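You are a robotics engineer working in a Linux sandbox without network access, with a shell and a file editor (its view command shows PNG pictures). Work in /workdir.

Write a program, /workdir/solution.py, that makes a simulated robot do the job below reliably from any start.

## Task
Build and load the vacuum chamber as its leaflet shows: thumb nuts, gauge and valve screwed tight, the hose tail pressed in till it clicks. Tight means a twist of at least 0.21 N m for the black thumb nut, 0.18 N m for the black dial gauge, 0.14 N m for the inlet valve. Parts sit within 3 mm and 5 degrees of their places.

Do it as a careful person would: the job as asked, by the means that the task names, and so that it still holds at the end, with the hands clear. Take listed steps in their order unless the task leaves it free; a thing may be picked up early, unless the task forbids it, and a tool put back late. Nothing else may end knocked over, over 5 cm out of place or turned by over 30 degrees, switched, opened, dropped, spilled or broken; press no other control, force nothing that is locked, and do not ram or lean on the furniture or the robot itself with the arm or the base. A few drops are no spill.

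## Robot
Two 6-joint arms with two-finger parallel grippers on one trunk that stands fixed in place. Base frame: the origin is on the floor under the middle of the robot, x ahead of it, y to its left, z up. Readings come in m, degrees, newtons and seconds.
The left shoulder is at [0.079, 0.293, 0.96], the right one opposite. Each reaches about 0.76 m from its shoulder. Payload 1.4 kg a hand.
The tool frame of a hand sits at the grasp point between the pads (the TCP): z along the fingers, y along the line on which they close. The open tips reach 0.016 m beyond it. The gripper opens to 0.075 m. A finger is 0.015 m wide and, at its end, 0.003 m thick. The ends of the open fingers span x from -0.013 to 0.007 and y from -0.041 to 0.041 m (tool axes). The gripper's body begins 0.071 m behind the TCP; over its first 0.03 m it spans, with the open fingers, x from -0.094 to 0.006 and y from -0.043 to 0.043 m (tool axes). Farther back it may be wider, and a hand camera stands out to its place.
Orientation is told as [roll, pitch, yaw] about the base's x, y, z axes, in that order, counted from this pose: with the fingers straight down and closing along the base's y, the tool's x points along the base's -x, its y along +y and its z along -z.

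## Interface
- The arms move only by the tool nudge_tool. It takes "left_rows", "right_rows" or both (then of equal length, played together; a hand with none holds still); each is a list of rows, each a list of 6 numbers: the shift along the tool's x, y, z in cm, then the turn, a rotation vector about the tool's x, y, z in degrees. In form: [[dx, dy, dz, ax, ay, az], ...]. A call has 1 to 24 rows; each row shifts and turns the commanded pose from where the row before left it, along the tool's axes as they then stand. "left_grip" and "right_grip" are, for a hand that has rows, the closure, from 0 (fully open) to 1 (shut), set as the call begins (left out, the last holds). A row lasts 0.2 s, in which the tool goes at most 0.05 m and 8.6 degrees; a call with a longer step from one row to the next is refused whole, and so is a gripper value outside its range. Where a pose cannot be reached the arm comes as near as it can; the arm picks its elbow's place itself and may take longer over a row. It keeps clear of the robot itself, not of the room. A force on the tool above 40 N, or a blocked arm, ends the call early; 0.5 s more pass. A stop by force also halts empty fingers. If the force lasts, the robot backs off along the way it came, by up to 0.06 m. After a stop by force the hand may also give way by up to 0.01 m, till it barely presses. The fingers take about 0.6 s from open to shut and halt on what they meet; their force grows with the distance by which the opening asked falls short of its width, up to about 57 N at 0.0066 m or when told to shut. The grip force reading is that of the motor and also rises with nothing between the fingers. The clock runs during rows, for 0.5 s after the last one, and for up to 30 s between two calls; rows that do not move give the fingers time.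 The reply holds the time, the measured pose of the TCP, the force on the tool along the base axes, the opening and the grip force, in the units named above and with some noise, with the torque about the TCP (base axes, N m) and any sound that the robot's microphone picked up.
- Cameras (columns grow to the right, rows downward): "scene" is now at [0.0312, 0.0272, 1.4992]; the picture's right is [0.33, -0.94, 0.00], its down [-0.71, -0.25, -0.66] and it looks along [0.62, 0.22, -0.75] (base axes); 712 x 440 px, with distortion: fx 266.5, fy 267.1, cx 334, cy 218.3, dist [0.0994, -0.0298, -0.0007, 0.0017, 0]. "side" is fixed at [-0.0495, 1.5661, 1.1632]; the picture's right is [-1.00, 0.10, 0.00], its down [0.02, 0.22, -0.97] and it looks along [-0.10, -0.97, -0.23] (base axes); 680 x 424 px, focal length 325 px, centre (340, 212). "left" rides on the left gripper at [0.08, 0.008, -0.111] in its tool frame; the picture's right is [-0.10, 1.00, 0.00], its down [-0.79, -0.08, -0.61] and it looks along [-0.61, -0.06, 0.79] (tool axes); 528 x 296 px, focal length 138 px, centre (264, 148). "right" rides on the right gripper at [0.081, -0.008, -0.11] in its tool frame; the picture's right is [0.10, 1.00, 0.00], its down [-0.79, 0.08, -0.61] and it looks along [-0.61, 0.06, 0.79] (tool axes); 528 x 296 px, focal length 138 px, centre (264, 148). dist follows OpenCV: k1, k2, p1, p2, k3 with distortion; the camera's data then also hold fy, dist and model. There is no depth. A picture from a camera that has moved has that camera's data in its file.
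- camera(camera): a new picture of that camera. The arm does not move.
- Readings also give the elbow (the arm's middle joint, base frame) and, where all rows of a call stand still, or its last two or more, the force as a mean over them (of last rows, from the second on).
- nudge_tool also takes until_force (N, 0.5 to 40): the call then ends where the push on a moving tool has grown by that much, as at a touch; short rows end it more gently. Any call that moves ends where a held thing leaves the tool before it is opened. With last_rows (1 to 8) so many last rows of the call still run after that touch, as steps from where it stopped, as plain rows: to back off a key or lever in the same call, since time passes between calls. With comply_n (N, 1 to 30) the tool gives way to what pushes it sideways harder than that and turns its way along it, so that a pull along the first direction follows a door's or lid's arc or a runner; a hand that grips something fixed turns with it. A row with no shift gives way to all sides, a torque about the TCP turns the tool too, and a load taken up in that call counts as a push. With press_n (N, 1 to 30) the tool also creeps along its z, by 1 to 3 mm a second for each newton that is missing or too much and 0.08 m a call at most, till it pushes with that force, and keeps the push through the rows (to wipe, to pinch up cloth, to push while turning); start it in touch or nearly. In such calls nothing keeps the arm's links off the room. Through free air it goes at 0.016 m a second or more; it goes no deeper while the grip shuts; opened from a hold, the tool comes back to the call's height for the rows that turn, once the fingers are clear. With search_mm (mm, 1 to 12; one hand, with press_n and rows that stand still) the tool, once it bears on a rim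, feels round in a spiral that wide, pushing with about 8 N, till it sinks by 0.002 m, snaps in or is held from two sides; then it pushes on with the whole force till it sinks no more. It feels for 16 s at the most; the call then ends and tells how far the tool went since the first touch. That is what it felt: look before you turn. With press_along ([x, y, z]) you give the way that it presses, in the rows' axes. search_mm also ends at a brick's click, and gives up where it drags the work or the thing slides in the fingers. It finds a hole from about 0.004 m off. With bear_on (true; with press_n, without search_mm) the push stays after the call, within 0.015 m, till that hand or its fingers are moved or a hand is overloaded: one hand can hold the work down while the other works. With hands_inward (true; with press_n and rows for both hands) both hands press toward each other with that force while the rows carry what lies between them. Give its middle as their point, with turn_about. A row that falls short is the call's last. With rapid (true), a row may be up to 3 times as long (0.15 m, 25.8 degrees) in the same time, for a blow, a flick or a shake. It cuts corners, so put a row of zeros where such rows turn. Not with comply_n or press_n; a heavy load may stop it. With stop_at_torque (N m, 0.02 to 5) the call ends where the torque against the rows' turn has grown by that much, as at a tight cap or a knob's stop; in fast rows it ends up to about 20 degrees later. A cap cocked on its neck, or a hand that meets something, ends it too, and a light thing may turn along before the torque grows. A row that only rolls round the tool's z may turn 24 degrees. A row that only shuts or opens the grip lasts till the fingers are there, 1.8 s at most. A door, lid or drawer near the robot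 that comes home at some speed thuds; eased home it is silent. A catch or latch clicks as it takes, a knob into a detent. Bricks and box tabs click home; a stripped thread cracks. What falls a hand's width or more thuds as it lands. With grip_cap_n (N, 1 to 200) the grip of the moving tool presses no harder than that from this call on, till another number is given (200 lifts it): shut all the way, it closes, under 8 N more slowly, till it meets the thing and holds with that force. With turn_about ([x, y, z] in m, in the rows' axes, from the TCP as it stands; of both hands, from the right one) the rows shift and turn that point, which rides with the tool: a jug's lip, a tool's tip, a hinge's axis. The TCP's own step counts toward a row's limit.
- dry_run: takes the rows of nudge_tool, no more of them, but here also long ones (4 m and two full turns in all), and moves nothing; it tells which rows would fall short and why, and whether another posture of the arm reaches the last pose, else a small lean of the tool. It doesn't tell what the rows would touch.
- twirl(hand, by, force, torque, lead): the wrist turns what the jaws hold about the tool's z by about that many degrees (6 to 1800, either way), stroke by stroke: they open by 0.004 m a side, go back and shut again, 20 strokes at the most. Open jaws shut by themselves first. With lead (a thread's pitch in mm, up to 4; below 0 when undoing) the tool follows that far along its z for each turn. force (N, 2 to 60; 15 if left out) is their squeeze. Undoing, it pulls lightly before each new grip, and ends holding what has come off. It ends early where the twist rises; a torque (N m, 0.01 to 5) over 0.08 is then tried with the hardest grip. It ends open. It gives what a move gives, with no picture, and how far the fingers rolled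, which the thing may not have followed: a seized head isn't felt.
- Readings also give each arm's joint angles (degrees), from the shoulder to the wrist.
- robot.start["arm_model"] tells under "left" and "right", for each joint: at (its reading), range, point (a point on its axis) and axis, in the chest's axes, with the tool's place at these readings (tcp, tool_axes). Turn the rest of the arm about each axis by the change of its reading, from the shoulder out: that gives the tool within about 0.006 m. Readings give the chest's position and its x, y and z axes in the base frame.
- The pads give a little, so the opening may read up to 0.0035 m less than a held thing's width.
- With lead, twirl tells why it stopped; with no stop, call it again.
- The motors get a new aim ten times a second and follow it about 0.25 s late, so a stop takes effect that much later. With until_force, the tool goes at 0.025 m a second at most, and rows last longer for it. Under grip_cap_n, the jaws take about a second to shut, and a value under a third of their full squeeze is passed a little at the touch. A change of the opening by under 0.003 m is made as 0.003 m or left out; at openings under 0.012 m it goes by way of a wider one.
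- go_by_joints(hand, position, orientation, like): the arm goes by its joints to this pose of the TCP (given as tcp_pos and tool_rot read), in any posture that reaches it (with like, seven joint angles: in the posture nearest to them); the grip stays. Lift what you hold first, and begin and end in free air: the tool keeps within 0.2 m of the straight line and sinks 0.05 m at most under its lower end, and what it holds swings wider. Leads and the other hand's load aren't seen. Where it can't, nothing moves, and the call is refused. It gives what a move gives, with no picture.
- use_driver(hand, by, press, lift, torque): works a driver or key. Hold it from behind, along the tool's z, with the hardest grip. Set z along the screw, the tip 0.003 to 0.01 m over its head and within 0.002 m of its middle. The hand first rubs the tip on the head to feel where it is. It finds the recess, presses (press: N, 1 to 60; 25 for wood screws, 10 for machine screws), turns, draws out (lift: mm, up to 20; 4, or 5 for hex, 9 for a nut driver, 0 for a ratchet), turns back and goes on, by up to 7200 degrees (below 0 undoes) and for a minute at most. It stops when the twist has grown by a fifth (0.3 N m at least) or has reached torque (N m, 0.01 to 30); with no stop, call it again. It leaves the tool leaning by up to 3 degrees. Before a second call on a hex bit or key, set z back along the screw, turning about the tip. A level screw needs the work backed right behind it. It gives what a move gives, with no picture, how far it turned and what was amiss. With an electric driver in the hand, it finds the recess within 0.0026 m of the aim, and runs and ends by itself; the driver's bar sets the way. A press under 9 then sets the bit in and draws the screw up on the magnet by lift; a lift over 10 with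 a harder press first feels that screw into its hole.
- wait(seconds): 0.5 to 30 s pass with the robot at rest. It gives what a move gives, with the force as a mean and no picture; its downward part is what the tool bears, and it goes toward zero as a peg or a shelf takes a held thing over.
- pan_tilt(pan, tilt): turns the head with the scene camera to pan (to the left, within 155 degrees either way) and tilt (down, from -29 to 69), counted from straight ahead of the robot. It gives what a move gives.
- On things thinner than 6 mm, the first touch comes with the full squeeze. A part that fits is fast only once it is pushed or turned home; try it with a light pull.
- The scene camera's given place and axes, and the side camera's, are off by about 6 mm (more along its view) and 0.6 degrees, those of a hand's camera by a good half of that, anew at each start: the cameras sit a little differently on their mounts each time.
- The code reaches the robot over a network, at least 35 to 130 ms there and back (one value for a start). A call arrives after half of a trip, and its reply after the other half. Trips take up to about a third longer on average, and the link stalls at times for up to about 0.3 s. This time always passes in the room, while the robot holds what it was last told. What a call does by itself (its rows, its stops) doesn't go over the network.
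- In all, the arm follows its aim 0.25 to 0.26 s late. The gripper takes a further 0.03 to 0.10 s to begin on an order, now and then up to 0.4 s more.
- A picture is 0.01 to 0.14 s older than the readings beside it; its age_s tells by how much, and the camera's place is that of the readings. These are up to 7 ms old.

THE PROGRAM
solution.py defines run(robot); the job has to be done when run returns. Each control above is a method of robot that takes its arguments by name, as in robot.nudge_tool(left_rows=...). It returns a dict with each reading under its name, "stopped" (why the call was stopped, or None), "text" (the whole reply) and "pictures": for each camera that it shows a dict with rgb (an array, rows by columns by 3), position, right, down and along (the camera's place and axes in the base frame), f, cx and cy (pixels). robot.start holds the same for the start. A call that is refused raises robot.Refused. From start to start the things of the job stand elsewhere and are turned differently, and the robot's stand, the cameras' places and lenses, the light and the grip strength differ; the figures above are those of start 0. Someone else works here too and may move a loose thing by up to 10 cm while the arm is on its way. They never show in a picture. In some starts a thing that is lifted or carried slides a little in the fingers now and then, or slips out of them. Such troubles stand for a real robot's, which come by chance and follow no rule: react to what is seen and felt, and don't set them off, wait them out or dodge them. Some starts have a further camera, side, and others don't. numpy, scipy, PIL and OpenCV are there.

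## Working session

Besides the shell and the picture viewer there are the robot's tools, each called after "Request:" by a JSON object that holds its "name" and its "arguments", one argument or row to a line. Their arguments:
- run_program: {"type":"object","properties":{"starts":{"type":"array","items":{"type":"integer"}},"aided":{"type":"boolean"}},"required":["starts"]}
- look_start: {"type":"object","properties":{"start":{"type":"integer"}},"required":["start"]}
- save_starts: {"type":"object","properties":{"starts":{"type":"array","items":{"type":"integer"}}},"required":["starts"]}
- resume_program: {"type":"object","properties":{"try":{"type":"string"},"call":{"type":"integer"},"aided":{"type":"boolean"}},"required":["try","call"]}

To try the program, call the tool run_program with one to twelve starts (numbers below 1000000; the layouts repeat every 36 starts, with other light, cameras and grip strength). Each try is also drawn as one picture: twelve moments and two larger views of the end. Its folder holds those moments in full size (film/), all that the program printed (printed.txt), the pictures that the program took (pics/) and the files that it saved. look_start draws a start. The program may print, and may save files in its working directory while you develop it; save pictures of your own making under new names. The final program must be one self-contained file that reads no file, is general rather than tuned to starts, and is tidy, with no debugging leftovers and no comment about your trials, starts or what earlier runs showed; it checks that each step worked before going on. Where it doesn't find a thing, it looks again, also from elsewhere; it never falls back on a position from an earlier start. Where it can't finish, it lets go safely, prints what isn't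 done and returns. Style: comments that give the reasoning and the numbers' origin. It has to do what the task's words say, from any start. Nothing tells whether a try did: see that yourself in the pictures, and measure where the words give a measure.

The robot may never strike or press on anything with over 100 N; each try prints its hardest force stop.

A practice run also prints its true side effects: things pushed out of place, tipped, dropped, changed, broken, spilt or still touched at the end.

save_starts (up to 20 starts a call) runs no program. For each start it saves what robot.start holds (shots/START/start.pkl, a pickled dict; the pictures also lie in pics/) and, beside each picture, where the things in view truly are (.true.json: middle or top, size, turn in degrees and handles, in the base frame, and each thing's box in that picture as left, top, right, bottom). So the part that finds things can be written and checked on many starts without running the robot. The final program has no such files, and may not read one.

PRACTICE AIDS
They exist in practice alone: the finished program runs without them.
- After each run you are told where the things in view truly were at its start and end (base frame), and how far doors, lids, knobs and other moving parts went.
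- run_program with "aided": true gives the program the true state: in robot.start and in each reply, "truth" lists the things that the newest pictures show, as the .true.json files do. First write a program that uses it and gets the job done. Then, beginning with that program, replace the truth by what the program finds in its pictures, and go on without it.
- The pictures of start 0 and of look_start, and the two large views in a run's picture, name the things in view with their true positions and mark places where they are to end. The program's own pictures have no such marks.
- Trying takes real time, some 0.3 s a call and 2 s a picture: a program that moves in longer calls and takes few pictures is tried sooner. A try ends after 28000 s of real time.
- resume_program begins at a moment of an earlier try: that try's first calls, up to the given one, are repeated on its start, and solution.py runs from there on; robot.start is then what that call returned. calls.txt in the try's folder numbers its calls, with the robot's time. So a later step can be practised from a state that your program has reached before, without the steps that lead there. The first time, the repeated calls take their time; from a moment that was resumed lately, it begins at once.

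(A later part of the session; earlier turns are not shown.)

```bash
cd /workdir && cat src/k_handling.py
```

```text
# ---------------------------------------------------------------------------
# Handling: taking a part, bringing it over its place under both hands' cameras, setting it in.
# ---------------------------------------------------------------------------

SQUEEZE = {"ring": 8, "washer": 40, "cradle": 20, "black gasket": 20, "red gasket": 20, "nut": 40,
           "sinker": 35, "gauge": 35, "valve": 35, "tube": 45}  # N; the rest take the full grip
FULL_SQUEEZE = 200
LIFT, HOVER = 26 * MM, 13 * MM
APPROACH = {"base": 40 * MM, "tube": 42 * MM}  # the fingers' way down, where it is longer than LIFT
NO_OFFSET = np.zeros(6)


def nearest_turn(T, like, symmetry):
    """T turned about its own axis, as its symmetry allows, to lie as near as it can to `like`."""
    angle = yaw_of(inverse(T) @ like)
    return T @ flat(yaw=angle - (wrapped(angle, 2 * np.pi / symmetry) if symmetry else 0))


def pushing(*forces):
    return [np.r_[force, 0, 0, 0] for force in forces]


class Seat:
    """Where a part goes: `at` in the target's axes. Heights over that, in mm: `entry`, where it first meets
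    what guides it; `rise`, from where it comes straight down; `drop`, where it is let go. It has `play` to
    each side, and its yaw matters as much as it moves a point at `lever`. It comes from `aside` of a neighbour,
    and on its way down it `passes` closely round a part."""

    def __init__(self, target, at, entry, rise, play, lever=0, drop=0, aside=0 * EX, passes=None):
        self.target, self.expected, self.at = target, target.T, pose(at=np.array(at) * MM)
        self.entry, self.rise, self.play, self.lever, self.drop = np.array([entry, rise, play, lever, drop]) * MM
        self.aside, self.passes, self.eyes = aside * MM, passes, []  # the last: the hands whose cameras see it

    @property
    def place(self):
        return self.target.T @ self.at

    def facing(self, T, arm):
        """T turned as near to the held part as the seat allows."""
        return nearest_turn(T, arm.part, arm.held.symmetry if self.lever else 0)


class Handling(Seeking):
    # ----- taking

    def on_table(self, thing, T=None):
        """The end of a plan at which a part lies now, or would lie at T."""
        there = thing if T is None else Thing(thing.kind, T)
        poses = [there.T] if toppled(there.T) else thing.alike(there.T)
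        return poses, APPROACH.get(thing.kind, LIFT), SIDE_ROOM, self.standing([thing]) + [there]

    def find_again(self, thing, arm, doubt=8 * MM, seen=None):
        """Look at a part from nearby; returns its pose as this arm reads it, which was `seen` last time."""
        view, correction = self.look(arm), np.eye(4)
        if thing.on_tray or thing.fitted:  # a small part's own outline tells its distance poorly
            correction, seen = self.anchored(view, self.one("tray" if thing.on_tray else "base")), None
        T = thing.T if seen is None else seen
        fit = self.sight(view, thing, T, doubt, *((0.1, 0.2) if thing.on_tray else (1.2, 5)))
        note("  sight", thing.kind, (fit.T[:3, 3] - thing.T[:3, 3]) * 1000, yaw_of(fit.T @ inverse(thing.T)) / DEG, fit.match, fit.seen)  #dev
        if fit.seen > 0.2:  # else it is hidden from here, and the grip will tell
            # A part that was moved a little still matches by up to 0.5.
            least = 0.35 if thing.sought or thing.on_tray or thing.fitted else 0.55
            if fit.match < least * (1 if thing.kind == "lid" else thing.plainness):  # the lid shows well on wood
                raise Missing(thing)
            self.set_pose(thing, fit.T)
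            T = fit.T
        T = inverse(correction) @ T
        return turned(pose(thing.T[:3, :3], T[:3, 3]), yaw_of(T @ inverse(thing.T)) * EZ)

    def reach_for(self, plan, thing, side_room=SIDE_ROOM, find=None):
        """Bring the open fingers round a part; returns the grip's pose in the tool's axes."""
        arm, held_at = plan.arm, inverse(thing.T) @ plan.poses[0] @ plan.grip.T
        way = upright_ways(arm, thing.T @ held_at, APPROACH.get(thing.kind, LIFT))
        self.make_room(arm, way)
        arm.set_opening(plan.grip.span + 2 * side_room)
        self.go(arm, way[-1])
        T = find() if find else self.find_again(thing, arm, (25 if thing.kind in PAINT else 10) * MM)
        arm.move(arm.hover(T @ held_at, 10 * MM, aside=3.5 * MM), 0.01)
        goal = (find() if find else self.find_again(thing, arm, seen=T)) @ held_at
        arm.trim(goal, side_room / 10, 25 * MM * (thing.kind == "blank"))  # its pocket keeps a blank from turning
        if 0 < plan.grip.tip < 1 * MM:  # a thin part on a bare top: the fingertips have to rest on that
            arm.swing_to(goal[2, 3] + 3 * MM)
            arm.dip(goal[2, 3] - 5 * MM)
            goal[2, 3] = arm.tool[2, 3] + plan.grip.tip
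        else:
            arm.swing_to(goal[2, 3])
        note("  at grasp", (arm.tool[:3, 3] - goal[:3, 3]) * 1000, turn_vector(arm.tool @ inverse(goal)) / DEG)  #dev
        if norm(arm.tool[:3, 3] - goal[:3, 3]) > 6 * MM:
            thing.missed.append((arm.side, goal[:3, :3]))
            raise Failed(f"the fingers do not get round the {thing.kind}")
        return inverse(arm.tool) @ goal

    def close_on(self, arm, thing, grip):
        arm.grip(0, grip_cap_n=SQUEEZE.get(thing.kind, FULL_SQUEEZE))
        note("  opening", arm.opening * 1000, arm.reading("finger_force"))  #dev
        # The pads give by up to 3.5 mm; a curved wall reads 2 mm thicker than it is.
        if not max(grip.width - 4 * MM, 1 * MM) < arm.opening < grip.width + 4 * MM:
            thing.missed.append((arm.side, arm.tool[:3, :3]))
            raise Failed(f"the fingers closed to {arm.opening / MM:.1f} mm on the {thing.kind}")

    def take(self, plan, thing):
        arm, grip, miss = plan.arm, plan.grip, self.reach_for(plan, thing)
        self.close_on(arm, thing, grip)
        if thing.on_tray:  # a strained hand would jam the part in its pocket
            arm.rest()
        # The closing fingers centre the part between them, and square it.
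        in_hand = shifted(turned(miss, np.cross(miss[:3, 1], EY)), -miss[1, 3] * EY) @ inverse(grip.T)
        arm.held, arm.in_hand, arm.as_taken, arm.grasp = thing, in_hand, in_hand, grip
        thing.taken_from, thing.missed, start = (thing.T, thing.on_tray), [], arm.tool
        thing.on_tray = thing.fitted = thing.sought = False
        arm.rise(LIFT)
        if (arm.tool - start)[2, 3] < LIFT / 3:
            T, thing.on_tray = thing.taken_from
            self.let_go(arm, T, LIFT, SIDE_ROOM)
            raise Failed(f"the {thing.kind} does not come up")
        self.check_hold(arm, [self.look(arm)], 0.03)

    def check_hold(self, arm, views, margin, correction=np.eye(4)):
        """See how the part sits in the fingers; a change has to match better by `margin`.

        Between the pads a part can only slide, and swing about the line of grip.
        """
        thing, tool = arm.held, correction @ arm.tool
        if not arm.holds:
            raise Failed(f"the {thing.kind} has left the fingers")
        line, scale = tool[:3, 1], np.repeat([MM, DEG], 3)
        level = unit(np.cross(line, EZ))
        pads = pose(np.column_stack([level, line, np.cross(level, line)]), apply(tool, 10 * MM * EZ))
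        own = inverse(tool @ arm.as_taken) @ pads
        to_part = np.kron(np.eye(2), own[:3, :3])
        to_part[:3, 3:] = np.cross(own[:3, 3], own[:3, :3].T).T
        spread = np.diag([2, 1.5, 2, 3, 5, 3] if arm.grasp.rough else [2, 0.5, 2, 0.5, 1.5, 0.7])
        sight = unit(apply(inverse(pads), views[0].T[:3, 3]) * [1, 0, 1])
        if len(views) == 1 and thing.kind in ("washer", "ring", "nut"):  # a small outline tells little of its distance
            spread[:3, :3] -= 1.7 * np.outer(sight, sight)
        steps = np.vstack([spread[::2, ::2]] + [(*far * sight[::2], 0) for far in (3, 6) if len(views) > 1])
        spread = to_part * scale @ spread

        def best(slips, prior=None):
            starts = [pads @ nudged(scale * [x, 0, z, 0, swing, 0]) @ inverse(pads) @ tool @ arm.in_hand
                      for x, z, swing in slips]
            return max((self.fit(views, thing, spread @ spread.T, start if prior is None else prior,
                                 (3, 2, 1.5, 1.5), start) for start in starts), key=lambda fit: fit.odds)

        fit = best([(0, 0, 0), *steps, *-steps], tool @ arm.as_taken)
        if fit.match < (0.8 if thing.kind == "blank" else 0.45):  # its long edges still match if it slides along them
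            far = best([*itertools.product([0], (0, -5, -10), range(-24, 25, 8)), (0, -15, 0), (0, -20, 0)])
            if far.match > fit.match + 0.11:
                fit, arm.as_taken = far, inverse(tool) @ far.T
                note("    SLID")  #dev
        kept = self.fit(views, thing, [0.01] * 6, tool @ arm.in_hand, (1.5,))
        change = inverse(pads) @ fit.T @ inverse(tool @ arm.in_hand) @ pads  #dev
        note("    held", change[:3, 3] * 1000, turn_vector(change) / DEG, fit.match, kept.match, fit.seen, arm.opening * 1000)  #dev
        if max(fit.match, kept.match) < 0.2 * thing.plainness and fit.seen > 0.4:
            raise Failed(f"the {thing.kind} is not seen in the fingers")
        margin = 0.3 if thing.kind in ("washer", "tube") else margin  # what lies behind easily passes for their edges
        if fit.match > max(kept.match + margin, 0.3 * thing.plainness):
            arm.in_hand = inverse(tool) @ fit.T

    # ----- lining up

    def in_seat(self, thing, seat):
        """The end of a plan at which a part is let go in its seat."""
        poses = thing.alike(lifted(seat.place, seat.drop), any_turn=not seat.lever)
        return poses, seat.rise - seat.drop, SEAT_ROOM, self.standing([thing])

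    def carry(self, arm, seat):
        """Bring the held part over its seat, turned as suits the way it now sits in the fingers."""
        thing, actual = arm.held, copy.copy(arm.grasp)
        actual.T, actual.cost = inverse(arm.in_hand), -20
        plan = best_plan([arm], thing, [self.in_seat(thing, seat)], [actual, arm.grasp])
        if not plan.arm:
            raise Failed(f"the {thing.kind} can't be set in with this grip")
        mouth = lifted(plan.poses[0], seat.entry - seat.drop)
        way = upright_ways(arm, mouth @ plan.grip.T, seat.rise - seat.entry)
        tops = arm.chain.solve(np.array([shifted(arm.chain.tool(way[-1]), k * seat.aside) for k in (0, 1, 2)]))
        roomy = arm.room(tops) > DEG
        roomy[roomy] = Space(arm, self.standing()).clearance(tops[roomy], arm.opening) > 4 * MM
        self.make_room(arm, way)
        self.go(arm, tops[max(np.flatnonzero(roomy), default=0)], 0.02)
        foot = apply(mouth, thing.corners[::max(len(thing.corners) // 12, 1)] * [1, 1, 0.3])
        other, camera = self.other(arm), arm.chain.tool(way[0]) @ arm.mount
        by_feel = seat.target.kind == "rod"
        seat.eyes = [arm, other] if not by_feel and self.watch(other, foot, camera, way) else [arm]
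        self.come_over(arm, seat, self.sight_seat(arm, seat, [arm]))
        checkpoint(self, "over " + thing.kind)  #dev

    def pass_over(self, arm, gate):
        """Lower the tube through a pose where it clears the sinker's corners by only 7 mm."""
        arm.move(arm.hover(gate, 10 * MM))
        arm.trim(gate, 1.2 * MM)
        arm.swing_to(gate[2, 3] - 3 * MM)
        note("    gate", (arm.part - gate)[:3, 3] * 1000)  #dev
        arm.move(lifted(gate, -25 * MM) @ inverse(arm.in_hand), 0.005)

    def come_over(self, arm, seat, goal):
        """Go to hover over a pose of the held part, by stages: a part that lands on something presses only lightly."""
        if seat.passes and arm.part[2, 3] > seat.passes.T[2, 3] + 15 * MM:
            self.pass_over(arm, lifted(goal, seat.passes.T[2, 3] + 12 * MM - goal[2, 3]))
        start, end = arm.tool, shifted(arm.hover(goal, HOVER), seat.aside)
        heights = [start[2, 3] - 40 * MM] * bool(seat.aside.any() and start[2, 3] - end[2, 3] > 50 * MM)
        for height in heights + [end[2, 3]]:
            arm.move(shifted(end, (start - end)[:3, 3] * (height - end[2, 3]) / max(start[2, 3] - end[2, 3], MM)), 0.006)
            if arm.tool[2, 3] > height + 12 * MM:
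                raise Failed(f"the {arm.held.kind} meets something on its way down")

    def sight_seat(self, arm, seat, eyes):
        """See how the held part and its seat lie; returns the seat's mouth as the arm reads it."""
        snapshot(self, seat, eyes)  #dev
        views, target, base = [self.look(hand) for hand in eyes], seat.target, self.one("base")
        correction = [self.anchored(view, base) for view in views][0]
        if target is not base:
            others = self.hiding(target, *[t for t in (base, self.one("lid")) if target.kind in ("rod", "port")])
            spread = np.array([1, 1, 0.5, 0.3, 0.3, 1]) * len(views) / 2
            fit = Fit(views, target.solids, seat.expected, spread, others, (2.5, 2, 1.5, 1.5))
            note("    target", (fit.T[:3, 3] - seat.expected[:3, 3]) * 1000, fit.match, fit.seen)  #dev
            target.T = fit.T if fit.match > 0.3 and fit.seen > 0.6 else target.T
        if seat.passes and len(views) > 1 and not (seat.passes.sought or self.sits(seat.passes, views)):
            raise Missing(seat.passes)
        # Against the steel lid a single picture is faint: it has to speak clearly for a change.
        self.check_hold(arm, views, 0.15 if len(views) == 1 else 0, correction)
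        return seat.facing(inverse(correction) @ lifted(seat.place, seat.entry), arm)

    def line_up(self, arm, seat, offset=NO_OFFSET, within=0.3 * MM):
        """Bring the held part to a few millimetres over its seat's mouth, shifted and turned by `offset`."""
        for _ in range(7):
            mouth = self.sight_seat(arm, seat, seat.eyes)
            goal = shifted(turned(mouth, offset[3:]), offset[:3])
            miss, above = arm.landing_miss(goal), arm.part[2, 3] - goal[2, 3]
            askew = tilt_of(inverse(goal) @ arm.landing(goal))
            note("    miss", miss[:2] * 1000, miss[2] / DEG, "askew", askew / DEG, "above", above * 1000)  #dev
            wide = min(norm(miss[:2]), norm(miss[:2] + seat.aside[:2])) > 6 * MM
            if wide or abs(miss[2]) > 3 * DEG or askew > 2.5 * DEG or not 0.5 * MM < above < 2 * HOVER:
                self.come_over(arm, seat, goal)
            elif above < 8 * MM and norm(miss * [1, 1, seat.lever]) < 3 * MM:
                arm.trim(goal, max(within, seat.play / 3), seat.lever)
                return mouth
            # The wrist lifts the part as it steps outward, and lowers it as it steps inward.
            if arm.landing_miss(goal)[:2] @ unit(goal[:2, 3] - arm.chain.root[:2]) > 2 * MM:
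                arm.swing_to(goal[2, 3] + 5 * MM)
            arm.trim(goal, 0.8 * MM, seat.lever)
            arm.swing_to(goal[2, 3] + 5 * MM)
        raise Failed(f"the {arm.held.kind} does not come to rest over its seat")

    # ----- setting in and letting go

    def peck_in(self, arm, seat, pecks=9):
        """Sink the part into the mouth, and return that. While it lands on the rim, try where the hole most likely is.

        The hole is sought among guesses (x, y, z, yaw). The cameras place it to about 0.5 mm, now and then to 1.2;
        a single camera is less sure along its line of sight, and there the rim's height tells how far off it was.
        """
        depth, scale, count = min(7 * MM, seat.entry - seat.drop), np.array([1, 1, seat.lever]), 900
        sight = unit(arm.part[:3, 3] - (arm.tool @ arm.mount)[:3, 3]) * (2.0 if len(seat.eyes) == 1 else 0.5)
        guesses = (self.random.normal(size=(count, 4)) * self.random.choice([0.5, 0.5, 1.2], (count, 1))
                   + np.outer(self.random.normal(size=count), np.r_[sight, 0])) * MM / arm.held.plainness
        holes, rims, offset = guesses[:, [0, 1, 3]] * [1, 1, 0.6 * (seat.lever > 0)], [], NO_OFFSET
        odds, near = np.ones(count), np.exp(-cdist(holes, holes, "sqeuclidean") / (2 * seat.play ** 2))
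        for _ in range(pecks):
            mouth = self.line_up(arm, seat, offset)
            at, rim = -arm.landing_miss(mouth) * scale, np.median(rims) if rims else 0.3 * MM
            deep = min(rim, 0.3 * MM) + 0.6 * depth
            for beyond in (5 * MM, depth + 2 * MM, depth + 6 * MM):
                arm.dip(mouth[2, 3] - beyond)
                under = mouth[2, 3] - arm.part[2, 3]
                if under > deep or -(0.8 if rims else 2) * MM < under - rim < 1 * MM:
                    break
            note("    under", under * 1000, "at", at * 1000, (arm.part - mouth)[:2, 3] * 1000)  #dev
            if under > deep:
                return mouth
            rims.append(under)
            odds *= 1 - 0.8 * np.exp(-(norm(holes - at) / seat.play) ** 4)
            # The wrist and the pads give by about 0.3 mm under a peck.
            level = np.exp(-0.5 * ((np.median(rims[:3]) - 0.3 * MM + guesses[:, 2]) / (0.6 * MM)) ** 2) + 0.01
            x, y, yaw = holes[np.argmax(near @ (odds * level))] / np.maximum(scale, 1e-6)
            offset = np.array([x, y, 0, 0, 0, yaw])
            arm.swing_to(mouth[2, 3] - min(under, 0) + 4.5 * MM)
        return None

    def hook_on(self, arm, seat, back):
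        """Thread a washer or a nut on its rod, from `back` mm short of it, and return the seat's mouth.

        Tipped, it lets the edge of the rod's end reach into its hole even if it is 2 mm off. Drawing the hole's
        wall against the rod then centres it, and there it is levelled.
        """
        space = Space(arm, self.standing())

        def ease(tip):  # drawn away from the robot, it slides more readily
            q = arm.chain.solve(turned(lifted(arm.part, -HOVER), tip) @ inverse(arm.in_hand))
            return min(arm.room(q) / DEG, 8) - 2 * np.nan_to_num(space.crowding(q, arm.opening)) - 5 * tip @ arm.tool[:3, 1]

        tip = max((way * 17 * DEG * unit(arm.tool[:3, 1] * [1, 1, 0]) for way in (1, -1)), key=ease)
        ahead = unit(np.cross(EZ, tip))  # the side that is raised
        arm.move(shifted(turned(arm.part, tip), -back * MM * ahead) @ inverse(arm.in_hand), 0.015)
        mouth = self.line_up(arm, seat, np.r_[-back * MM * ahead, tip], 0.7 * MM)
        arm.dip(mouth[2, 3] - 4 * MM)
        if arm.part[2, 3] > mouth[2, 3] + 1.5 * MM:
            arm.dip(mouth[2, 3] - 5 * MM)
        def tell(label):  #dev
            d = (arm.part - mouth)[:3, 3] * 1000  #dev
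            note("    hook", label, np.array([d @ ahead, d @ unit(tip), d[2]]), "tip", tip @ arm.tool[:3, 1] / DEG, arm.reading("contact_force"))  #dev
        tell("touch")  #dev
        touch, point, force = arm.part[:3, 3], arm.in_hand[:3, 3], -2 * EZ
        if abs(touch[2] - mouth[2, 3]) > 3.3 * MM:  # whatever it rests on, that is not the rod's end
            return None
        for pull in (2.5, 4, 6):
            last, force = force, pull * ahead - 2 * EZ
            arm.move(shifted(arm.tool, 3 * MM * ahead - MM * EZ), 0.001, push=pushing(last, force), at=point)
            tell(f"swept{pull}")  #dev
            gone = arm.part[:3, 3] - touch
            if gone @ ahead > 11 * MM:
                return None
            if gone[2] < -2.5 * MM:
                break
        level = pose(mouth[:3, :3], arm.part[:3, 3] - 3 * MM * EZ)
        arm.move(level @ inverse(arm.in_hand), 0.012, push=pushing(force, 2.5 * (ahead - EZ), -2 * EZ), at=point)
        tell("level")  #dev
        level = arm.part[:3, 3]
        if touch[2] - level[2] < 3.5 * MM:
            return None
        arm.move(shifted(arm.tool, -3 * MM * ahead), push=pushing(-2 * EZ, -2 * ahead), at=point)
        tell("tug")  #dev
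        return mouth if (level - arm.part[:3, 3]) @ ahead < 7 * MM else None  # beside the rod it comes away

    def lower(self, arm, seat, mouth):
        """Go on down from the mouth, harder while the part sticks; tells whether it got there."""
        goal, point = lifted(mouth, seat.drop - seat.entry), arm.in_hand[:3, 3]
        for force in (1 if seat.drop else 2, 3, 5):
            arm.move(goal @ inverse(arm.in_hand), 0.003, push=pushing(0 * EZ, -force * EZ), at=point)
            short = arm.part[:3, 3] - goal[:3, 3]
            note("    down", short * 1000, turn_vector(arm.part @ inverse(goal)) / DEG)  #dev
            if short[2] < 2.5 * MM:
                break
        return short[2] < 2.5 * MM and norm(short[:2]) < seat.play + 4.5 * MM

    def set_in(self, arm, seat):
        if seat.drop >= seat.entry:  # the fingers can't follow it in, but it has play enough to fall into place
            mouth = self.line_up(arm, seat)
            return arm.swing_to(mouth[2, 3])
        over = arm.tool
        for back in (4, 7.5, 1, 5.5, None) if seat.target.kind == "rod" else [None]:
            mouth = self.hook_on(arm, seat, back) if back else self.peck_in(arm, seat)
            if mouth is not None and self.lower(arm, seat, mouth):
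                return None
            arm.rise(over[2, 3] - arm.tool[2, 3])
            arm.move(over)
        raise Failed(f"the {arm.held.kind} does not go into its seat")

    def let_go(self, arm, T, rise, side_room):
        thing, width = arm.held, arm.grasp.width
        arm.rest()
        arm.grip(width + 2 * side_room)
        thing.T, arm.held = T, None
        arm.rise(rise)

    def sits(self, thing, views):
        """Whether a part that was built in is seen in its place."""
        starts = [shifted(thing.T, 2 * MM * way) for way in (0 * EZ, EZ, EX, -EX, EY, -EY)]
        fit = max((self.fit(views, thing, (1, 1, 1.5, 1.5, 1.5, 3), reaches=(3, 2, 1.5, 1.5), start=start)
                   for start in starts), key=lambda fit: fit.match)
        note("  SITS", thing.kind, (fit.T - thing.T)[:3, 3] * 1000, turn_vector(fit.T @ inverse(thing.T)) / DEG, fit.match, fit.seen)  #dev
        return fit.match > 0.45 * thing.plainness and norm((fit.T - thing.T)[:3, 3]) < 4.5 * MM

    def sight_ring(self, ring, arm):
        """A ring's place in its port as this arm reads it, and how far beside that it lies: NaN if it isn't there."""
        view, port = self.look(arm), lifted(ring.T, RECESS * MM)
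        correction = self.anchored(view, self.one("base"))
        collar = Fit([view], SHAPES["collar"][0], port, (2, 2, 2, 0.3, 0.3, 0.1), reaches=(3, 2, 1.5, 1.5))
        T = shifted(ring.T, (collar.T - port)[:3, 3] * (collar.match > 0.4))
        fit = max((self.fit([view], ring, (3, 3, 0.7, 5, 5, 0.1), lifted(T, MM), (2, 1.5, 1.5), shifted(T, start))
                   for start in grid([-2, 0, 2], [-2, 0, 2], 1) * MM), key=lambda fit: fit.odds)
        note("  RING", (fit.T - T)[:3, 3] * 1000, fit.match, (T - ring.T)[:3, 3] * 1000, collar.match)  #dev
        return inverse(correction) @ T, (fit.T - T)[:2, 3] * (1 if fit.match > 0.45 else np.nan)

    def centre_ring(self, ring, arm):
        """A screw would wedge a ring that has caught on the rim of its recess into the hole. So the fingers
        close round the recess, to the ring's width, and push it in. Tells whether the ring is on its port."""
        for tip in (1, 0.3, 1.7, 0.6):  # mm over the rim; the hand's height is known no better than these differ
            off = self.sight_ring(ring, arm)[1]
            if not norm(off) > 1.4 * MM:  # in the recess it measures up to 1.1 mm
                return norm(off) >= 0
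            poses = [flat(*ring.T[:3, 3], np.arctan2(off[1], off[0]) + yaw * DEG) for yaw in (0, -20, 20, 160, 180, 200)]
            grips = [Grip((0, 0), 0, lean, 20, RECESS + tip, RECESS + tip + 2) for lean in LEANS]
            plan = best_plan(self.arms, ring, [(poses, LIFT, 5 * MM, self.standing([ring]))], grips)
            if plan.arm:
                arm = plan.arm
                note("  PUSH", arm.side, plan.cost, plan.grip.lean / DEG)  #dev
                self.reach_for(plan, ring, 5 * MM, lambda: self.sight_ring(ring, arm)[0])
                arm.grip(20 * MM)
                arm.grip(28 * MM)
                arm.rise(LIFT)
        return norm(self.sight_ring(ring, arm)[1]) < 3 * MM
```

```bash
cd /workdir && cat src/n_job.py src/m_screwing.py
```

```text
# ---------------------------------------------------------------------------
# The job, in the leaflet's order.
# ---------------------------------------------------------------------------

ORDER = (["black gasket", "cradle"] + ["blank"] * 3 + ["sinker", "tube", "red gasket", "lid"] + ["washer"] * 3
         + ["nut"] * 3 + ["ring"] * 2 + ["valve", "gauge", "tail"])
TROUBLES = Failed, ValueError, IndexError  # the last two: a reckoning that has no answer, as for an empty picture
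TAIL_CATCH = 2.5 * MM  # over its seat, the hose tail stands on its catch


class Job(Screwing):
    def seat_for(self, kind):
        """The next seat for a part of this kind, on what has been built so far."""
        base, done = self.one("base"), sum(thing.fitted for thing in self.all(kind))
        if kind == "blank":  # the far pocket first: the hand then has no blank to reach over
            cradle = self.one("cradle")
            taken = [blank.T[:3, 3] for blank in self.all(kind) if blank.fitted]
            pockets = {x: apply(cradle.T, x * MM * EX) for x in POCKETS}
            x = max((x for x, at in pockets.items() if all(norm(at - other) > 12 * MM for other in taken)),
                    key=lambda x: reach_to(self.arms[1], pockets[x]))
            away = sum((unit((pockets[x] - at) * [1, 1, 0]) for at in taken if norm(pockets[x] - at) < 36 * MM), 0 * EX)
            return Seat(cradle, (x, 0, 4), entry=16, rise=105, play=0.55, lever=10, aside=5.5 * away)
        if kind in ("washer", "nut"):
            rod = Thing("rod", base.T @ pose(at=np.r_[RODS[2 - done], ROD_TOP] * MM))
            down, drop = (23, 4.5) if kind == "washer" else (21, 9.5)
            return Seat(rod, (0, 0, -down), entry=down, rise=45, play=0.45, drop=drop)
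        if kind in ("ring", *PORTS):
            port = Thing("port", self.one("lid").T @ pose(at=np.r_[PORTS.get(kind) or [*PORTS.values()][done], 16] * MM))
            if kind == "ring":
                return Seat(port, (0, 0, -RECESS), entry=3.3, rise=30, play=1, drop=3.3)
            return Seat(port, (0, 0, 2.7 if kind == "valve" else 2.1), entry=11, rise=35, play=0.5, drop=5)
        if kind == "tube":
            return Seat(base, (0, 0, 16.8), entry=9.5, rise=155, play=2.2, passes=self.one("sinker"))
        if kind == "red gasket":
            return Seat(self.one("tube"), (0, 0, 104), entry=6, rise=50, play=1)
        if kind == "tail":
            return Seat(self.one("valve"), (0, 0, VALVE_TOP), entry=12, rise=35, play=0.5, drop=4.5)
        return {"black gasket": Seat(base, (0, 0, FLOOR), entry=13.6, rise=160, play=2, drop=15.5),
                "cradle": Seat(base, (0, 0, FLOOR), entry=8, rise=40, play=1, lever=35),
                "sinker": Seat(base, (0, 0, 90.8), entry=6, rise=30, play=1, lever=30),
                "lid": Seat(base, (0, 0, 131), entry=29, rise=45, play=0.5, lever=74)}[kind]

    # ----- mishaps

    def persist(self, thing, action, attempts=9):
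        """Do something with a part; after a mishap, put things right and try again."""
        mishap = None
        for attempt in range(attempts):
            try:
                if mishap:
                    self.recover(thing, mishap, attempt)
                return action()
            except TROUBLES as failure:
                note("FAILED", failure if isinstance(failure, Failed) else "BUG " + traceback.format_exc())  #dev
                checkpoint(self, "failed " + thing.kind)  #dev
                mishap = failure
        raise mishap

    def withdraw(self, arm):
        """Open a hand that has lost its part, and lift the hand clear of the work."""
        arm.realign()
        arm.rest()
        if arm.held and not arm.holds:
            thing, T, arm.held = arm.held, arm.part, None
            fell_back = norm((T - thing.taken_from[0])[:2, 3]) < 12 * MM
            thing.T, thing.on_tray = thing.taken_from if fell_back else (T, False)
        if not arm.held and arm.closure == 1:
            arm.grip(arm.opening + 10 * MM)
        middles, radii = arm_balls(arm, arm.q, arm.opening)
        over = norm((middles - self.one("base").T[:3, 3])[:, :2]) < BASE_RADIUS
        lack = np.max(TABLE + np.where(over, ROD_TOP + 20, 50) * MM - middles[:, 2] + radii)
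        if lack > 0 or Space(arm, self.standing()).clearance(arm.q, arm.opening) < 10 * MM:
            arm.rise(max(lack, LIFT))

    def recover(self, thing, mishap, attempt):
        for arm in self.arms:
            self.withdraw(arm)
        arm = self.holder(thing)
        if isinstance(mishap, Missing):
            if arm and mishap.thing.fitted:  # that may have to be built in anew
                self.lay_by(arm)
            self.locate(mishap.thing)
        elif not arm and (attempt % 2 == 0 or not thing.fitted):
            self.locate(thing)
        elif arm and arm.grasp.rough and attempt % 2 == 0:  # it may not lie in the fingers as it seemed to
            self.lay_by(arm)
            self.locate(thing)
        elif arm and thing.kind not in STEMMED and attempt % (4 if thing.size[2] < 4 * MM else 2) == 0:
            self.lay_by(arm)  # for a new grip; a thin part is hard to take up again

    def holder(self, thing):
        return next((arm for arm in self.arms if arm.held is thing), None)

    # ----- the steps

    def loading_cost(self, site):
        """How tight it would be between the rods, for the cradle and the blanks, with the base at a site."""
        trial, cost = copy.copy(self), 0
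        trial.things = [Thing("base", pose(self.one("base").T[:3, :3], site))]
        for kind in ORDER[1:5]:
            seat = trial.seat_for(kind)
            part, arm = Thing(kind, seat.place), self.nearer_arm(self.one(kind))
            cost += min(best_plan([arm], part, [trial.in_seat(part, seat)]).cost, 8)
            trial.things.append(part)
            part.fitted = True
        return cost / 2

    def bring_base_near(self):
        base = self.one("base")
        sites = [(cost + self.loading_cost(site) + 20 * self.homeless(site), site)
                 for cost, site in itertools.islice(self.sites(), 12)]
        sites = sorted(sites, key=lambda site: site[0])[:5]
        site = min(sites, key=lambda site: site[0] + np.clip(self.drag_plan(site[1]).cost, 15, 75) / 12)[1]
        note("SITE", site)  #dev
        for _ in range(3):
            self.clear_way(site)
            if norm(site - base.T[:3, 3]) > 15 * MM:
                self.drag_base(site)
        self.measure_base()

    def fetch(self, thing, seat):
        """Take a part with a grip that also suits its seat; where there is none, set it aside first."""
        for moves in range(6):
            plan = best_plan(self.arms, thing, [self.on_table(thing), self.in_seat(thing, seat)])
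            # The cradle's thin wall is a poor hold, and a toppled part that stands well is better righted first.
            poor = plan.arm and thing.kind in ("cradle", "sinker", "nut") and (plan.grip.rough or plan.grip.width < 5 * MM)
            if plan.arm and (not poor or moves > 3):
                note("PLAN", thing.kind, plan.arm.side, plan.cost, plan.grip.lean / DEG, plan.grip.width * 1000)  #dev
                self.take(plan, thing)
                checkpoint(self, "took " + thing.kind)  #dev
                return plan.arm
            self.set_aside(thing, onward=[self.in_seat(thing, seat)])
        raise Failed(f"no way to bring the {thing.kind} to its place")

    def install(self, thing):
        seat = self.seat_for(thing.kind)
        if seat.passes and not seat.passes.fitted:
            self.add(seat.passes.kind)
        slack = THREADS[thing.kind].way if thing.kind in THREADS else TAIL_CATCH * (thing.kind == "tail")
        home = nearest_turn(lifted(seat.place, slack), thing.T, thing.symmetry if seat.lever else 0)
        if (not self.holder(thing) and norm((thing.T - home)[:3, 3]) < 2.5 * MM
                and norm(turn_vector(thing.T @ inverse(home))) < 5 * MM / thing.size.max()):
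            thing.T, thing.slack, thing.fitted = home, slack, True  # it has slipped from the fingers into its place
            return
        arm = self.holder(thing) or self.fetch(thing, seat)
        self.carry(arm, seat)
        self.set_in(arm, seat)
        self.link.heard()
        self.let_go(arm, seat.facing(lifted(seat.place, slack), arm), max(seat.rise - seat.drop, 0.03), SEAT_ROOM)
        thing.slack, thing.fitted, fell = slack, True, self.link.heard("thud")
        if thing.kind == "ring":
            seen, views = self.centre_ring(thing, arm), []
        else:
            views = [self.look(hand) for hand in seat.eyes]
            for view in views:
                with contextlib.suppress(Missing):
                    self.anchored(view, self.one("base"))
            # A washer hardly shows against the lid; that it slid down its rod has to do.
            seen = thing.kind == "washer" or (not fell and self.sits(thing, views))
        if not seen:
            self.locate(thing)
        checkpoint(self, "done " + thing.kind)  #dev
        if not thing.fitted:
            raise Failed(f"the {thing.kind} has not stayed in its place")
        self.mind_tube(views)

    def mind_tube(self, views):
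        """The tube stands as high as the hands travel, so it is sought at once if it is seen to be gone."""
        tube = self.one("tube")
        fits = (self.fit([view], tube, (5, 5, 3, 0.3, 0.3, 0.1), reaches=(3, 2, 1.5)) for view in views)
        if not tube.fitted and max((fit.match for fit in fits if fit.seen > 0.6), default=1) < 0.16:
            self.locate(tube)

    def build_in(self, thing, tighten=True):
        """Bring a part to its place unless it is there, and make it fast; returns how far a screw was turned."""
        if not thing.fitted:
            self.install(thing)
        if thing.kind == "tail":
            self.press_home(thing)
        return self.screw(thing, tighten) if thing.kind in THREADS else 0

    def tighten_nuts(self):
        """Put the last nut on and go round, till each has held its twist since any was turned."""
        nuts, firm = sorted(self.all("nut"), key=lambda nut: nut.fitted), 0
        for nut in itertools.islice(itertools.cycle(nuts), 9):
            firm = 1 if self.persist(nut, lambda: self.build_in(nut)) > 45 * DEG else firm + 1
            if firm == len(nuts):
                return

    def add(self, kind):
        thing, *more = [thing for thing in self.all(kind) if not thing.fitted]
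        if kind == "nut" and not more:
            self.tighten_nuts()
        else:  # the first nuts are only run down, so that the lid closes evenly
            self.persist(thing, lambda: self.build_in(thing, tighten=kind != "nut"))

    def steps(self):
        """What is to do, as (its name, the call that does it)."""
        return [("finding the parts", self.survey), ("base", lambda: self.persist(self.one("base"), self.bring_base_near))
                ] + [(kind, lambda kind=kind: self.add(kind)) for kind in ORDER]

    def finish(self):
        """Put down what a hand still holds, and take both hands clear."""
        for arm in self.arms:
            try:
                if self.all("base"):
                    self.withdraw(arm)
                if arm.held:
                    self.lay_by(arm)
                self.park(arm)
            except TROUBLES as failure:
                print(f"The {arm.side} hand is not clear: {failure}.")


def run(robot):
    job = Job(robot)
    steps = job.steps()
    try:
        while steps:
            steps[0][1]()
            steps.pop(0)
        print("The chamber is built and loaded.")
    except TROUBLES as failure:
        print(f"Stopped: {failure}. Not done: {', '.join(name for name, _ in steps)}.")
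    job.finish()


# ---------------------------------------------------------------------------
# Screwing and pressing. With the fingers upright the arms hardly reach the lid, so the
# hand stays leaned and circles the screw's axis, stroke by stroke.
# ---------------------------------------------------------------------------

TURNS = np.arange(-270, 271, 5) * DEG  # of the hand about a screw, counted from facing away from the shoulder
QUICK, SLOW = 16 * DEG, 7.5 * DEG  # per row
# N m. Turning freely, the joints' friction reads 0 to 0.11; so a reading this much over "tight" proves it.
SURE_TWIST, AIMED_TWIST = 0.16, 0.20


class Thread:
    """How a kind of part is screwed: the twist that makes it tight (N m) and how that grows on its seat (N m a
    degree), pitch and way from where the thread takes it to just over its seat (mm), its pinch, the opening to
    swing back with (mm), and the turn after which its faces repeat (degrees; 0 for round)."""

    def __init__(self, tight, growth, pitch, way, pinch, opening, faces=0):
        self.tight, self.growth, self.pinch, self.faces = tight, growth / DEG, pinch, faces * DEG
        self.pitch, self.way, self.opening = pitch * MM / (2 * np.pi), way * MM, opening * MM


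THREADS = {"nut": Thread(0.21, 0.007, 1.25, 7.1, (30, 4, 15), 52),
           "valve": Thread(0.14, 0.014, 1.3, 3.5, (19, 32, 43.7), 42),
           "gauge": Thread(0.18, 0.022, 1.3, 3.5, (22, 36, 52), 74, 90)}
RUNNING_SQUEEZE = 16  # N
BEAR_DOWN = pushing(-EZ, -EZ)


class Crank:
    """One arm's grip on an upright screw, and the range of turns that it can hold it at."""

    def __init__(self, arm, at, grip, space, opening):
        self.arm, self.grip, self.at, self.lead, self.squeeze = arm, grip, at.copy(), np.zeros(3), 0
        out = at[:2] - arm.chain.root[:2]
        angles = np.arctan2(out[1], out[0]) + TURNS - yaw_of(grip.T @ pose(FINGERS_DOWN))
        q = np.stack([self.joints(angles), self.joints(angles, LIFT * EZ)])
        able = arm.room(q).min(0) > 5 * DEG
        able[able] = space.clearance(q[0, able], opening) > 2 * MM
        runs = [list(run) for good, run in itertools.groupby(range(len(angles)), lambda k: able[k]) if good]
        run = max(runs, key=lambda run: len(run) - 0.01 * abs(TURNS[run].mean()), default=[0])
        self.low, self.high = angles[run[0]], angles[run[-1]]
        self.span = self.high - self.low

    def joints(self, angles, shift=0.0):
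        poses = np.tile(np.eye(4), (len(angles), 1, 1))
        poses[:, :3, :3], poses[:, :3, 3] = about(2, np.asarray(angles)), self.at + shift
        return self.arm.chain.solve(poses @ self.grip.T)

    @property
    def angle(self):
        middle = (self.low + self.high) / 2
        return middle + wrapped(yaw_of(self.arm.tool @ inverse(self.grip.T)) - middle)

    @property
    def point(self):
        return inverse(self.grip.T)[:3, 3]

    @property
    def off_axis(self):
        return apply(self.arm.tool, self.point) - self.at

    def swing(self, to, shift, step, **options):
        """Circle the axis to an angle, `step` a row, and end `shift` from it."""
        count = int(max(abs(to - self.angle) / step, norm(shift - self.off_axis) / (4 * MM))) + 2
        speed = np.minimum(np.minimum(np.arange(count) + 1, count - np.arange(count)), 2.0)
        share = np.cumsum(speed) / speed.sum()
        path = self.joints(self.angle + share * (to - self.angle), self.off_axis + np.outer(share, shift - self.off_axis))
        if np.isnan(path).any():
            raise Failed(f"out of the {self.arm.side} arm's reach")
        self.arm.follow(path, at=self.point, rapid=True, **options)

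    def swing_back(self, to, opening):
        """With open fingers. Each swing ends off the axis by much the same, so the next one is led by that."""
        self.arm.set_opening(opening)
        self.swing(to, self.lead, QUICK, wait=True)
        self.lead, self.squeeze = np.clip(self.lead - 0.6 * self.off_axis, -5 * MM, 5 * MM), 0
        self.centre(to)

    def centre(self, angle):
        lead = np.zeros(3)
        for _ in range(5):
            note("     off", self.off_axis * 1000, (self.angle - angle) / DEG)  #dev
            if norm(self.off_axis[:2]) > 4.5 * MM:
                self.swing(angle, lead, SLOW)
                lead = lead - 0.6 * self.off_axis
            elif abs(self.off_axis[2]) > 4 * MM:
                self.arm.swing_to(self.arm.tool[2, 3] - self.off_axis[2])
            else:
                return
        raise Failed(f"the {self.arm.side} hand does not get round the screw")


class Screwing(Arranging):
    def best_crank(self, thing):
        thread, things = THREADS[thing.kind], self.standing([thing])
        cranks = [Crank(arm, thing.T[:3, 3], Grip((0, 0), 90 * DEG, lean, *thread.pinch), Space(arm, things), thread.opening)
                  for arm in self.arms for lean in LEANS[1:]]
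        crank = max(cranks, key=lambda crank: min(crank.span, 200 * DEG) - abs(crank.grip.lean - 20 * DEG))
        if crank.span < max(thread.faces + 10 * DEG, 25 * DEG):
            raise Failed(f"neither hand can turn the {thing.kind}")
        return crank

    def start_angle(self, crank, thing):
        """The farthest back that the fingers can take a screw."""
        faces = THREADS[thing.kind].faces
        return crank.high - ((crank.high - yaw_of(thing.T)) % faces if faces else 0)

    def take_up(self, thing):
        """Bring the open fingers of the better hand round a screw."""
        crank, thread = self.best_crank(thing), THREADS[thing.kind]
        arm, angles = crank.arm, np.linspace(crank.low, crank.high, 7)
        note("CRANK", thing.kind, arm.side, crank.span / DEG, crank.grip.lean / DEG)  #dev
        self.make_room(arm, np.vstack([crank.joints(angles), crank.joints(angles, LIFT * EZ)]))
        arm.set_opening(thread.opening)
        self.go(arm, crank.joints([self.start_angle(crank, thing)], LIFT * EZ)[0])
        view = self.look(arm)
        correction = self.anchored(view, self.one("base"))
        yaws = np.arange(-24, 25, 8) * DEG if thread.faces else [0]
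        fit = max((self.fit([view], thing, (0.5, 0.5, 2, 0.5, 0.5, 5), thing.T @ flat(yaw=yaw)) for yaw in yaws),
                  key=lambda fit: fit.match - 0.3 * abs(yaw_of(fit.T @ inverse(thing.T))))
        note("  screw", (fit.T[:3, 3] - thing.T[:3, 3]) * 1000, turn_vector(fit.T @ inverse(thing.T)) / DEG, fit.match, fit.seen)  #dev
        if fit.match > 0.25 * thing.plainness:  # else the grip will tell whether it is there
            thing.T = flat(*thing.T[:3, 3], yaw_of(fit.T))
        crank.at = apply(inverse(correction), thing.T[:3, 3])
        crank.swing(self.start_angle(crank, thing), np.zeros(3), SLOW)
        crank.centre(self.start_angle(crank, thing))
        return crank

    def turn_by(self, crank, thing, angle, squeeze, step):
        """Turn a screw in by up to this angle, with a new grip if need be; returns the twist read at the end."""
        thread, arm = THREADS[thing.kind], crank.arm
        if crank.angle - crank.low < min(angle, 20 * DEG):
            crank.swing_back(self.start_angle(crank, thing), thread.opening)
        start, closing = crank.angle, squeeze != crank.squeeze
        angle, crank.squeeze = min(angle, start - crank.low), squeeze
        sink = np.clip(thing.slack, 0, thread.pitch * angle)
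        if closing and not arm.at_ease:
            arm.rest()
        arm.set_opening(0)
        try:
            crank.swing(start - angle, crank.off_axis * [1, 1, 0] - sink * EZ, step, push=BEAR_DOWN, wait=closing,
                        hold=2 if step == SLOW else 0, grip_cap_n=squeeze)
        finally:
            thing.T = lifted(thing.T, -sink) @ flat(yaw=crank.angle - start)
            thing.slack -= thread.pitch * (start - crank.angle)
            crank.at[2] -= sink
        note("   turned", thing.kind, (thread.way - thing.slack) / thread.pitch / DEG, "lag", (angle - start + crank.angle) / DEG, "Mz", arm.reading("moment")[2], "F", arm.reading("contact_force"), "off", crank.off_axis * 1000, arm.opening * 1000)  #dev
        if arm.opening < crank.grip.width - 5 * MM or norm(crank.off_axis[:2]) > 12 * MM:
            raise Failed(f"the fingers have slipped off the {thing.kind}")
        if thread.faces:  # its faces lie against the pads
            thing.T = nearest_turn(flat(*thing.T[:3, 3], crank.angle), thing.T, round(2 * np.pi / thread.faces))
        return arm.reading("moment")[2]

    def screw(self, thing, tighten=True):
        """Run a screw down with a grip that would slip before the thread strips, then tighten it in short steps.

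        Returns how far it was turned.
        """
        thread, crank, slack = THREADS[thing.kind], self.take_up(thing), thing.slack
        while thing.slack > thread.pitch * 20 * DEG:
            self.turn_by(crank, thing, thing.slack / thread.pitch, RUNNING_SQUEEZE, QUICK)
        while tighten:
            if thing.slack < -thread.way - 3 * MM:  # it may not have followed the light grip at all
                raise Failed(f"the {thing.kind} turns without getting tight")
            angle = np.clip((thread.tight + AIMED_TWIST - thing.twist) / thread.growth, 8 * DEG, 50 * DEG)
            thing.twist = self.turn_by(crank, thing, angle, FULL_SQUEEZE, SLOW)
            tighten = thing.twist < thread.tight + SURE_TWIST
        crank.arm.rest()
        crank.arm.grip(thread.opening)
        crank.arm.rise(LIFT)
        return (slack - thing.slack) / thread.pitch

    def press_home(self, tail):
        """Press the hose tail, which stands in the valve, harder and harder till it clicks."""
        poses, *rest = self.on_table(tail)
        plan = best_plan(self.arms, tail, [(self.random.permutation(poses)[:12], *rest)])  # each try differs
        if not plan.arm:
            raise Failed("neither hand can press the hose tail")
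        arm, point = plan.arm, (self.reach_for(plan, tail, side_room=6 * MM) @ inverse(plan.grip.T))[:3, 3]
        self.close_on(arm, tail, plan.grip)
        read, clicked = arm.read(), self.link.heard()
        for force in range(14, 51, 6):
            arm.bear(read, point, -force * EZ)
            clicked = self.link.heard("click", "snap")
            note("   press", force, (arm.chain.tool(arm.read()) - arm.chain.tool(read))[:3, 3] * 1000, arm.reading("contact_force"), arm.opening * 1000)  #dev
            if clicked or norm(arm.reading("contact_force")) > 32:  # the robot stops at 40 N
                break
        arm.bear(read, point, 0 * EZ)
        fast = clicked or self.stands_pull(arm, tail)
        arm.rest()
        arm.grip(20 * MM)
        arm.rise(LIFT + 10 * MM)
        if not fast:
            raise Failed("the hose tail does not click in")

    def stands_pull(self, arm, tail):
        """Pull with so light a grip that the fingers slide up a tail that is fast; a loose one comes along."""
        other = self.other(arm)
        eyes = [arm] + [other] * self.watch(other, apply(tail.T, tail.corners), arm.tool @ arm.mount)
        arm.rest()
        arm.grip(16 * MM)
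        arm.grip(0, grip_cap_n=2)
        arm.rise(8 * MM)
        views = [self.look(hand) for hand in eyes]
        for view in views:
            self.anchored(view, self.one("base"))
        home = self.one("valve").T @ pose(at=VALVE_TOP * MM * EZ)
        fit = max((self.fit(views, tail, (1, 1, 1, 2, 2, 1), lifted(home, by * MM), (2, 1.5, 1.5)) for by in range(0, 15, 2)),
                  key=lambda fit: fit.match)
        note("   pulled", (fit.T - home)[:3, 3] * 1000, fit.match)  #dev
        return fit.T[2, 3] - home[2, 3] < 2 * MM
```

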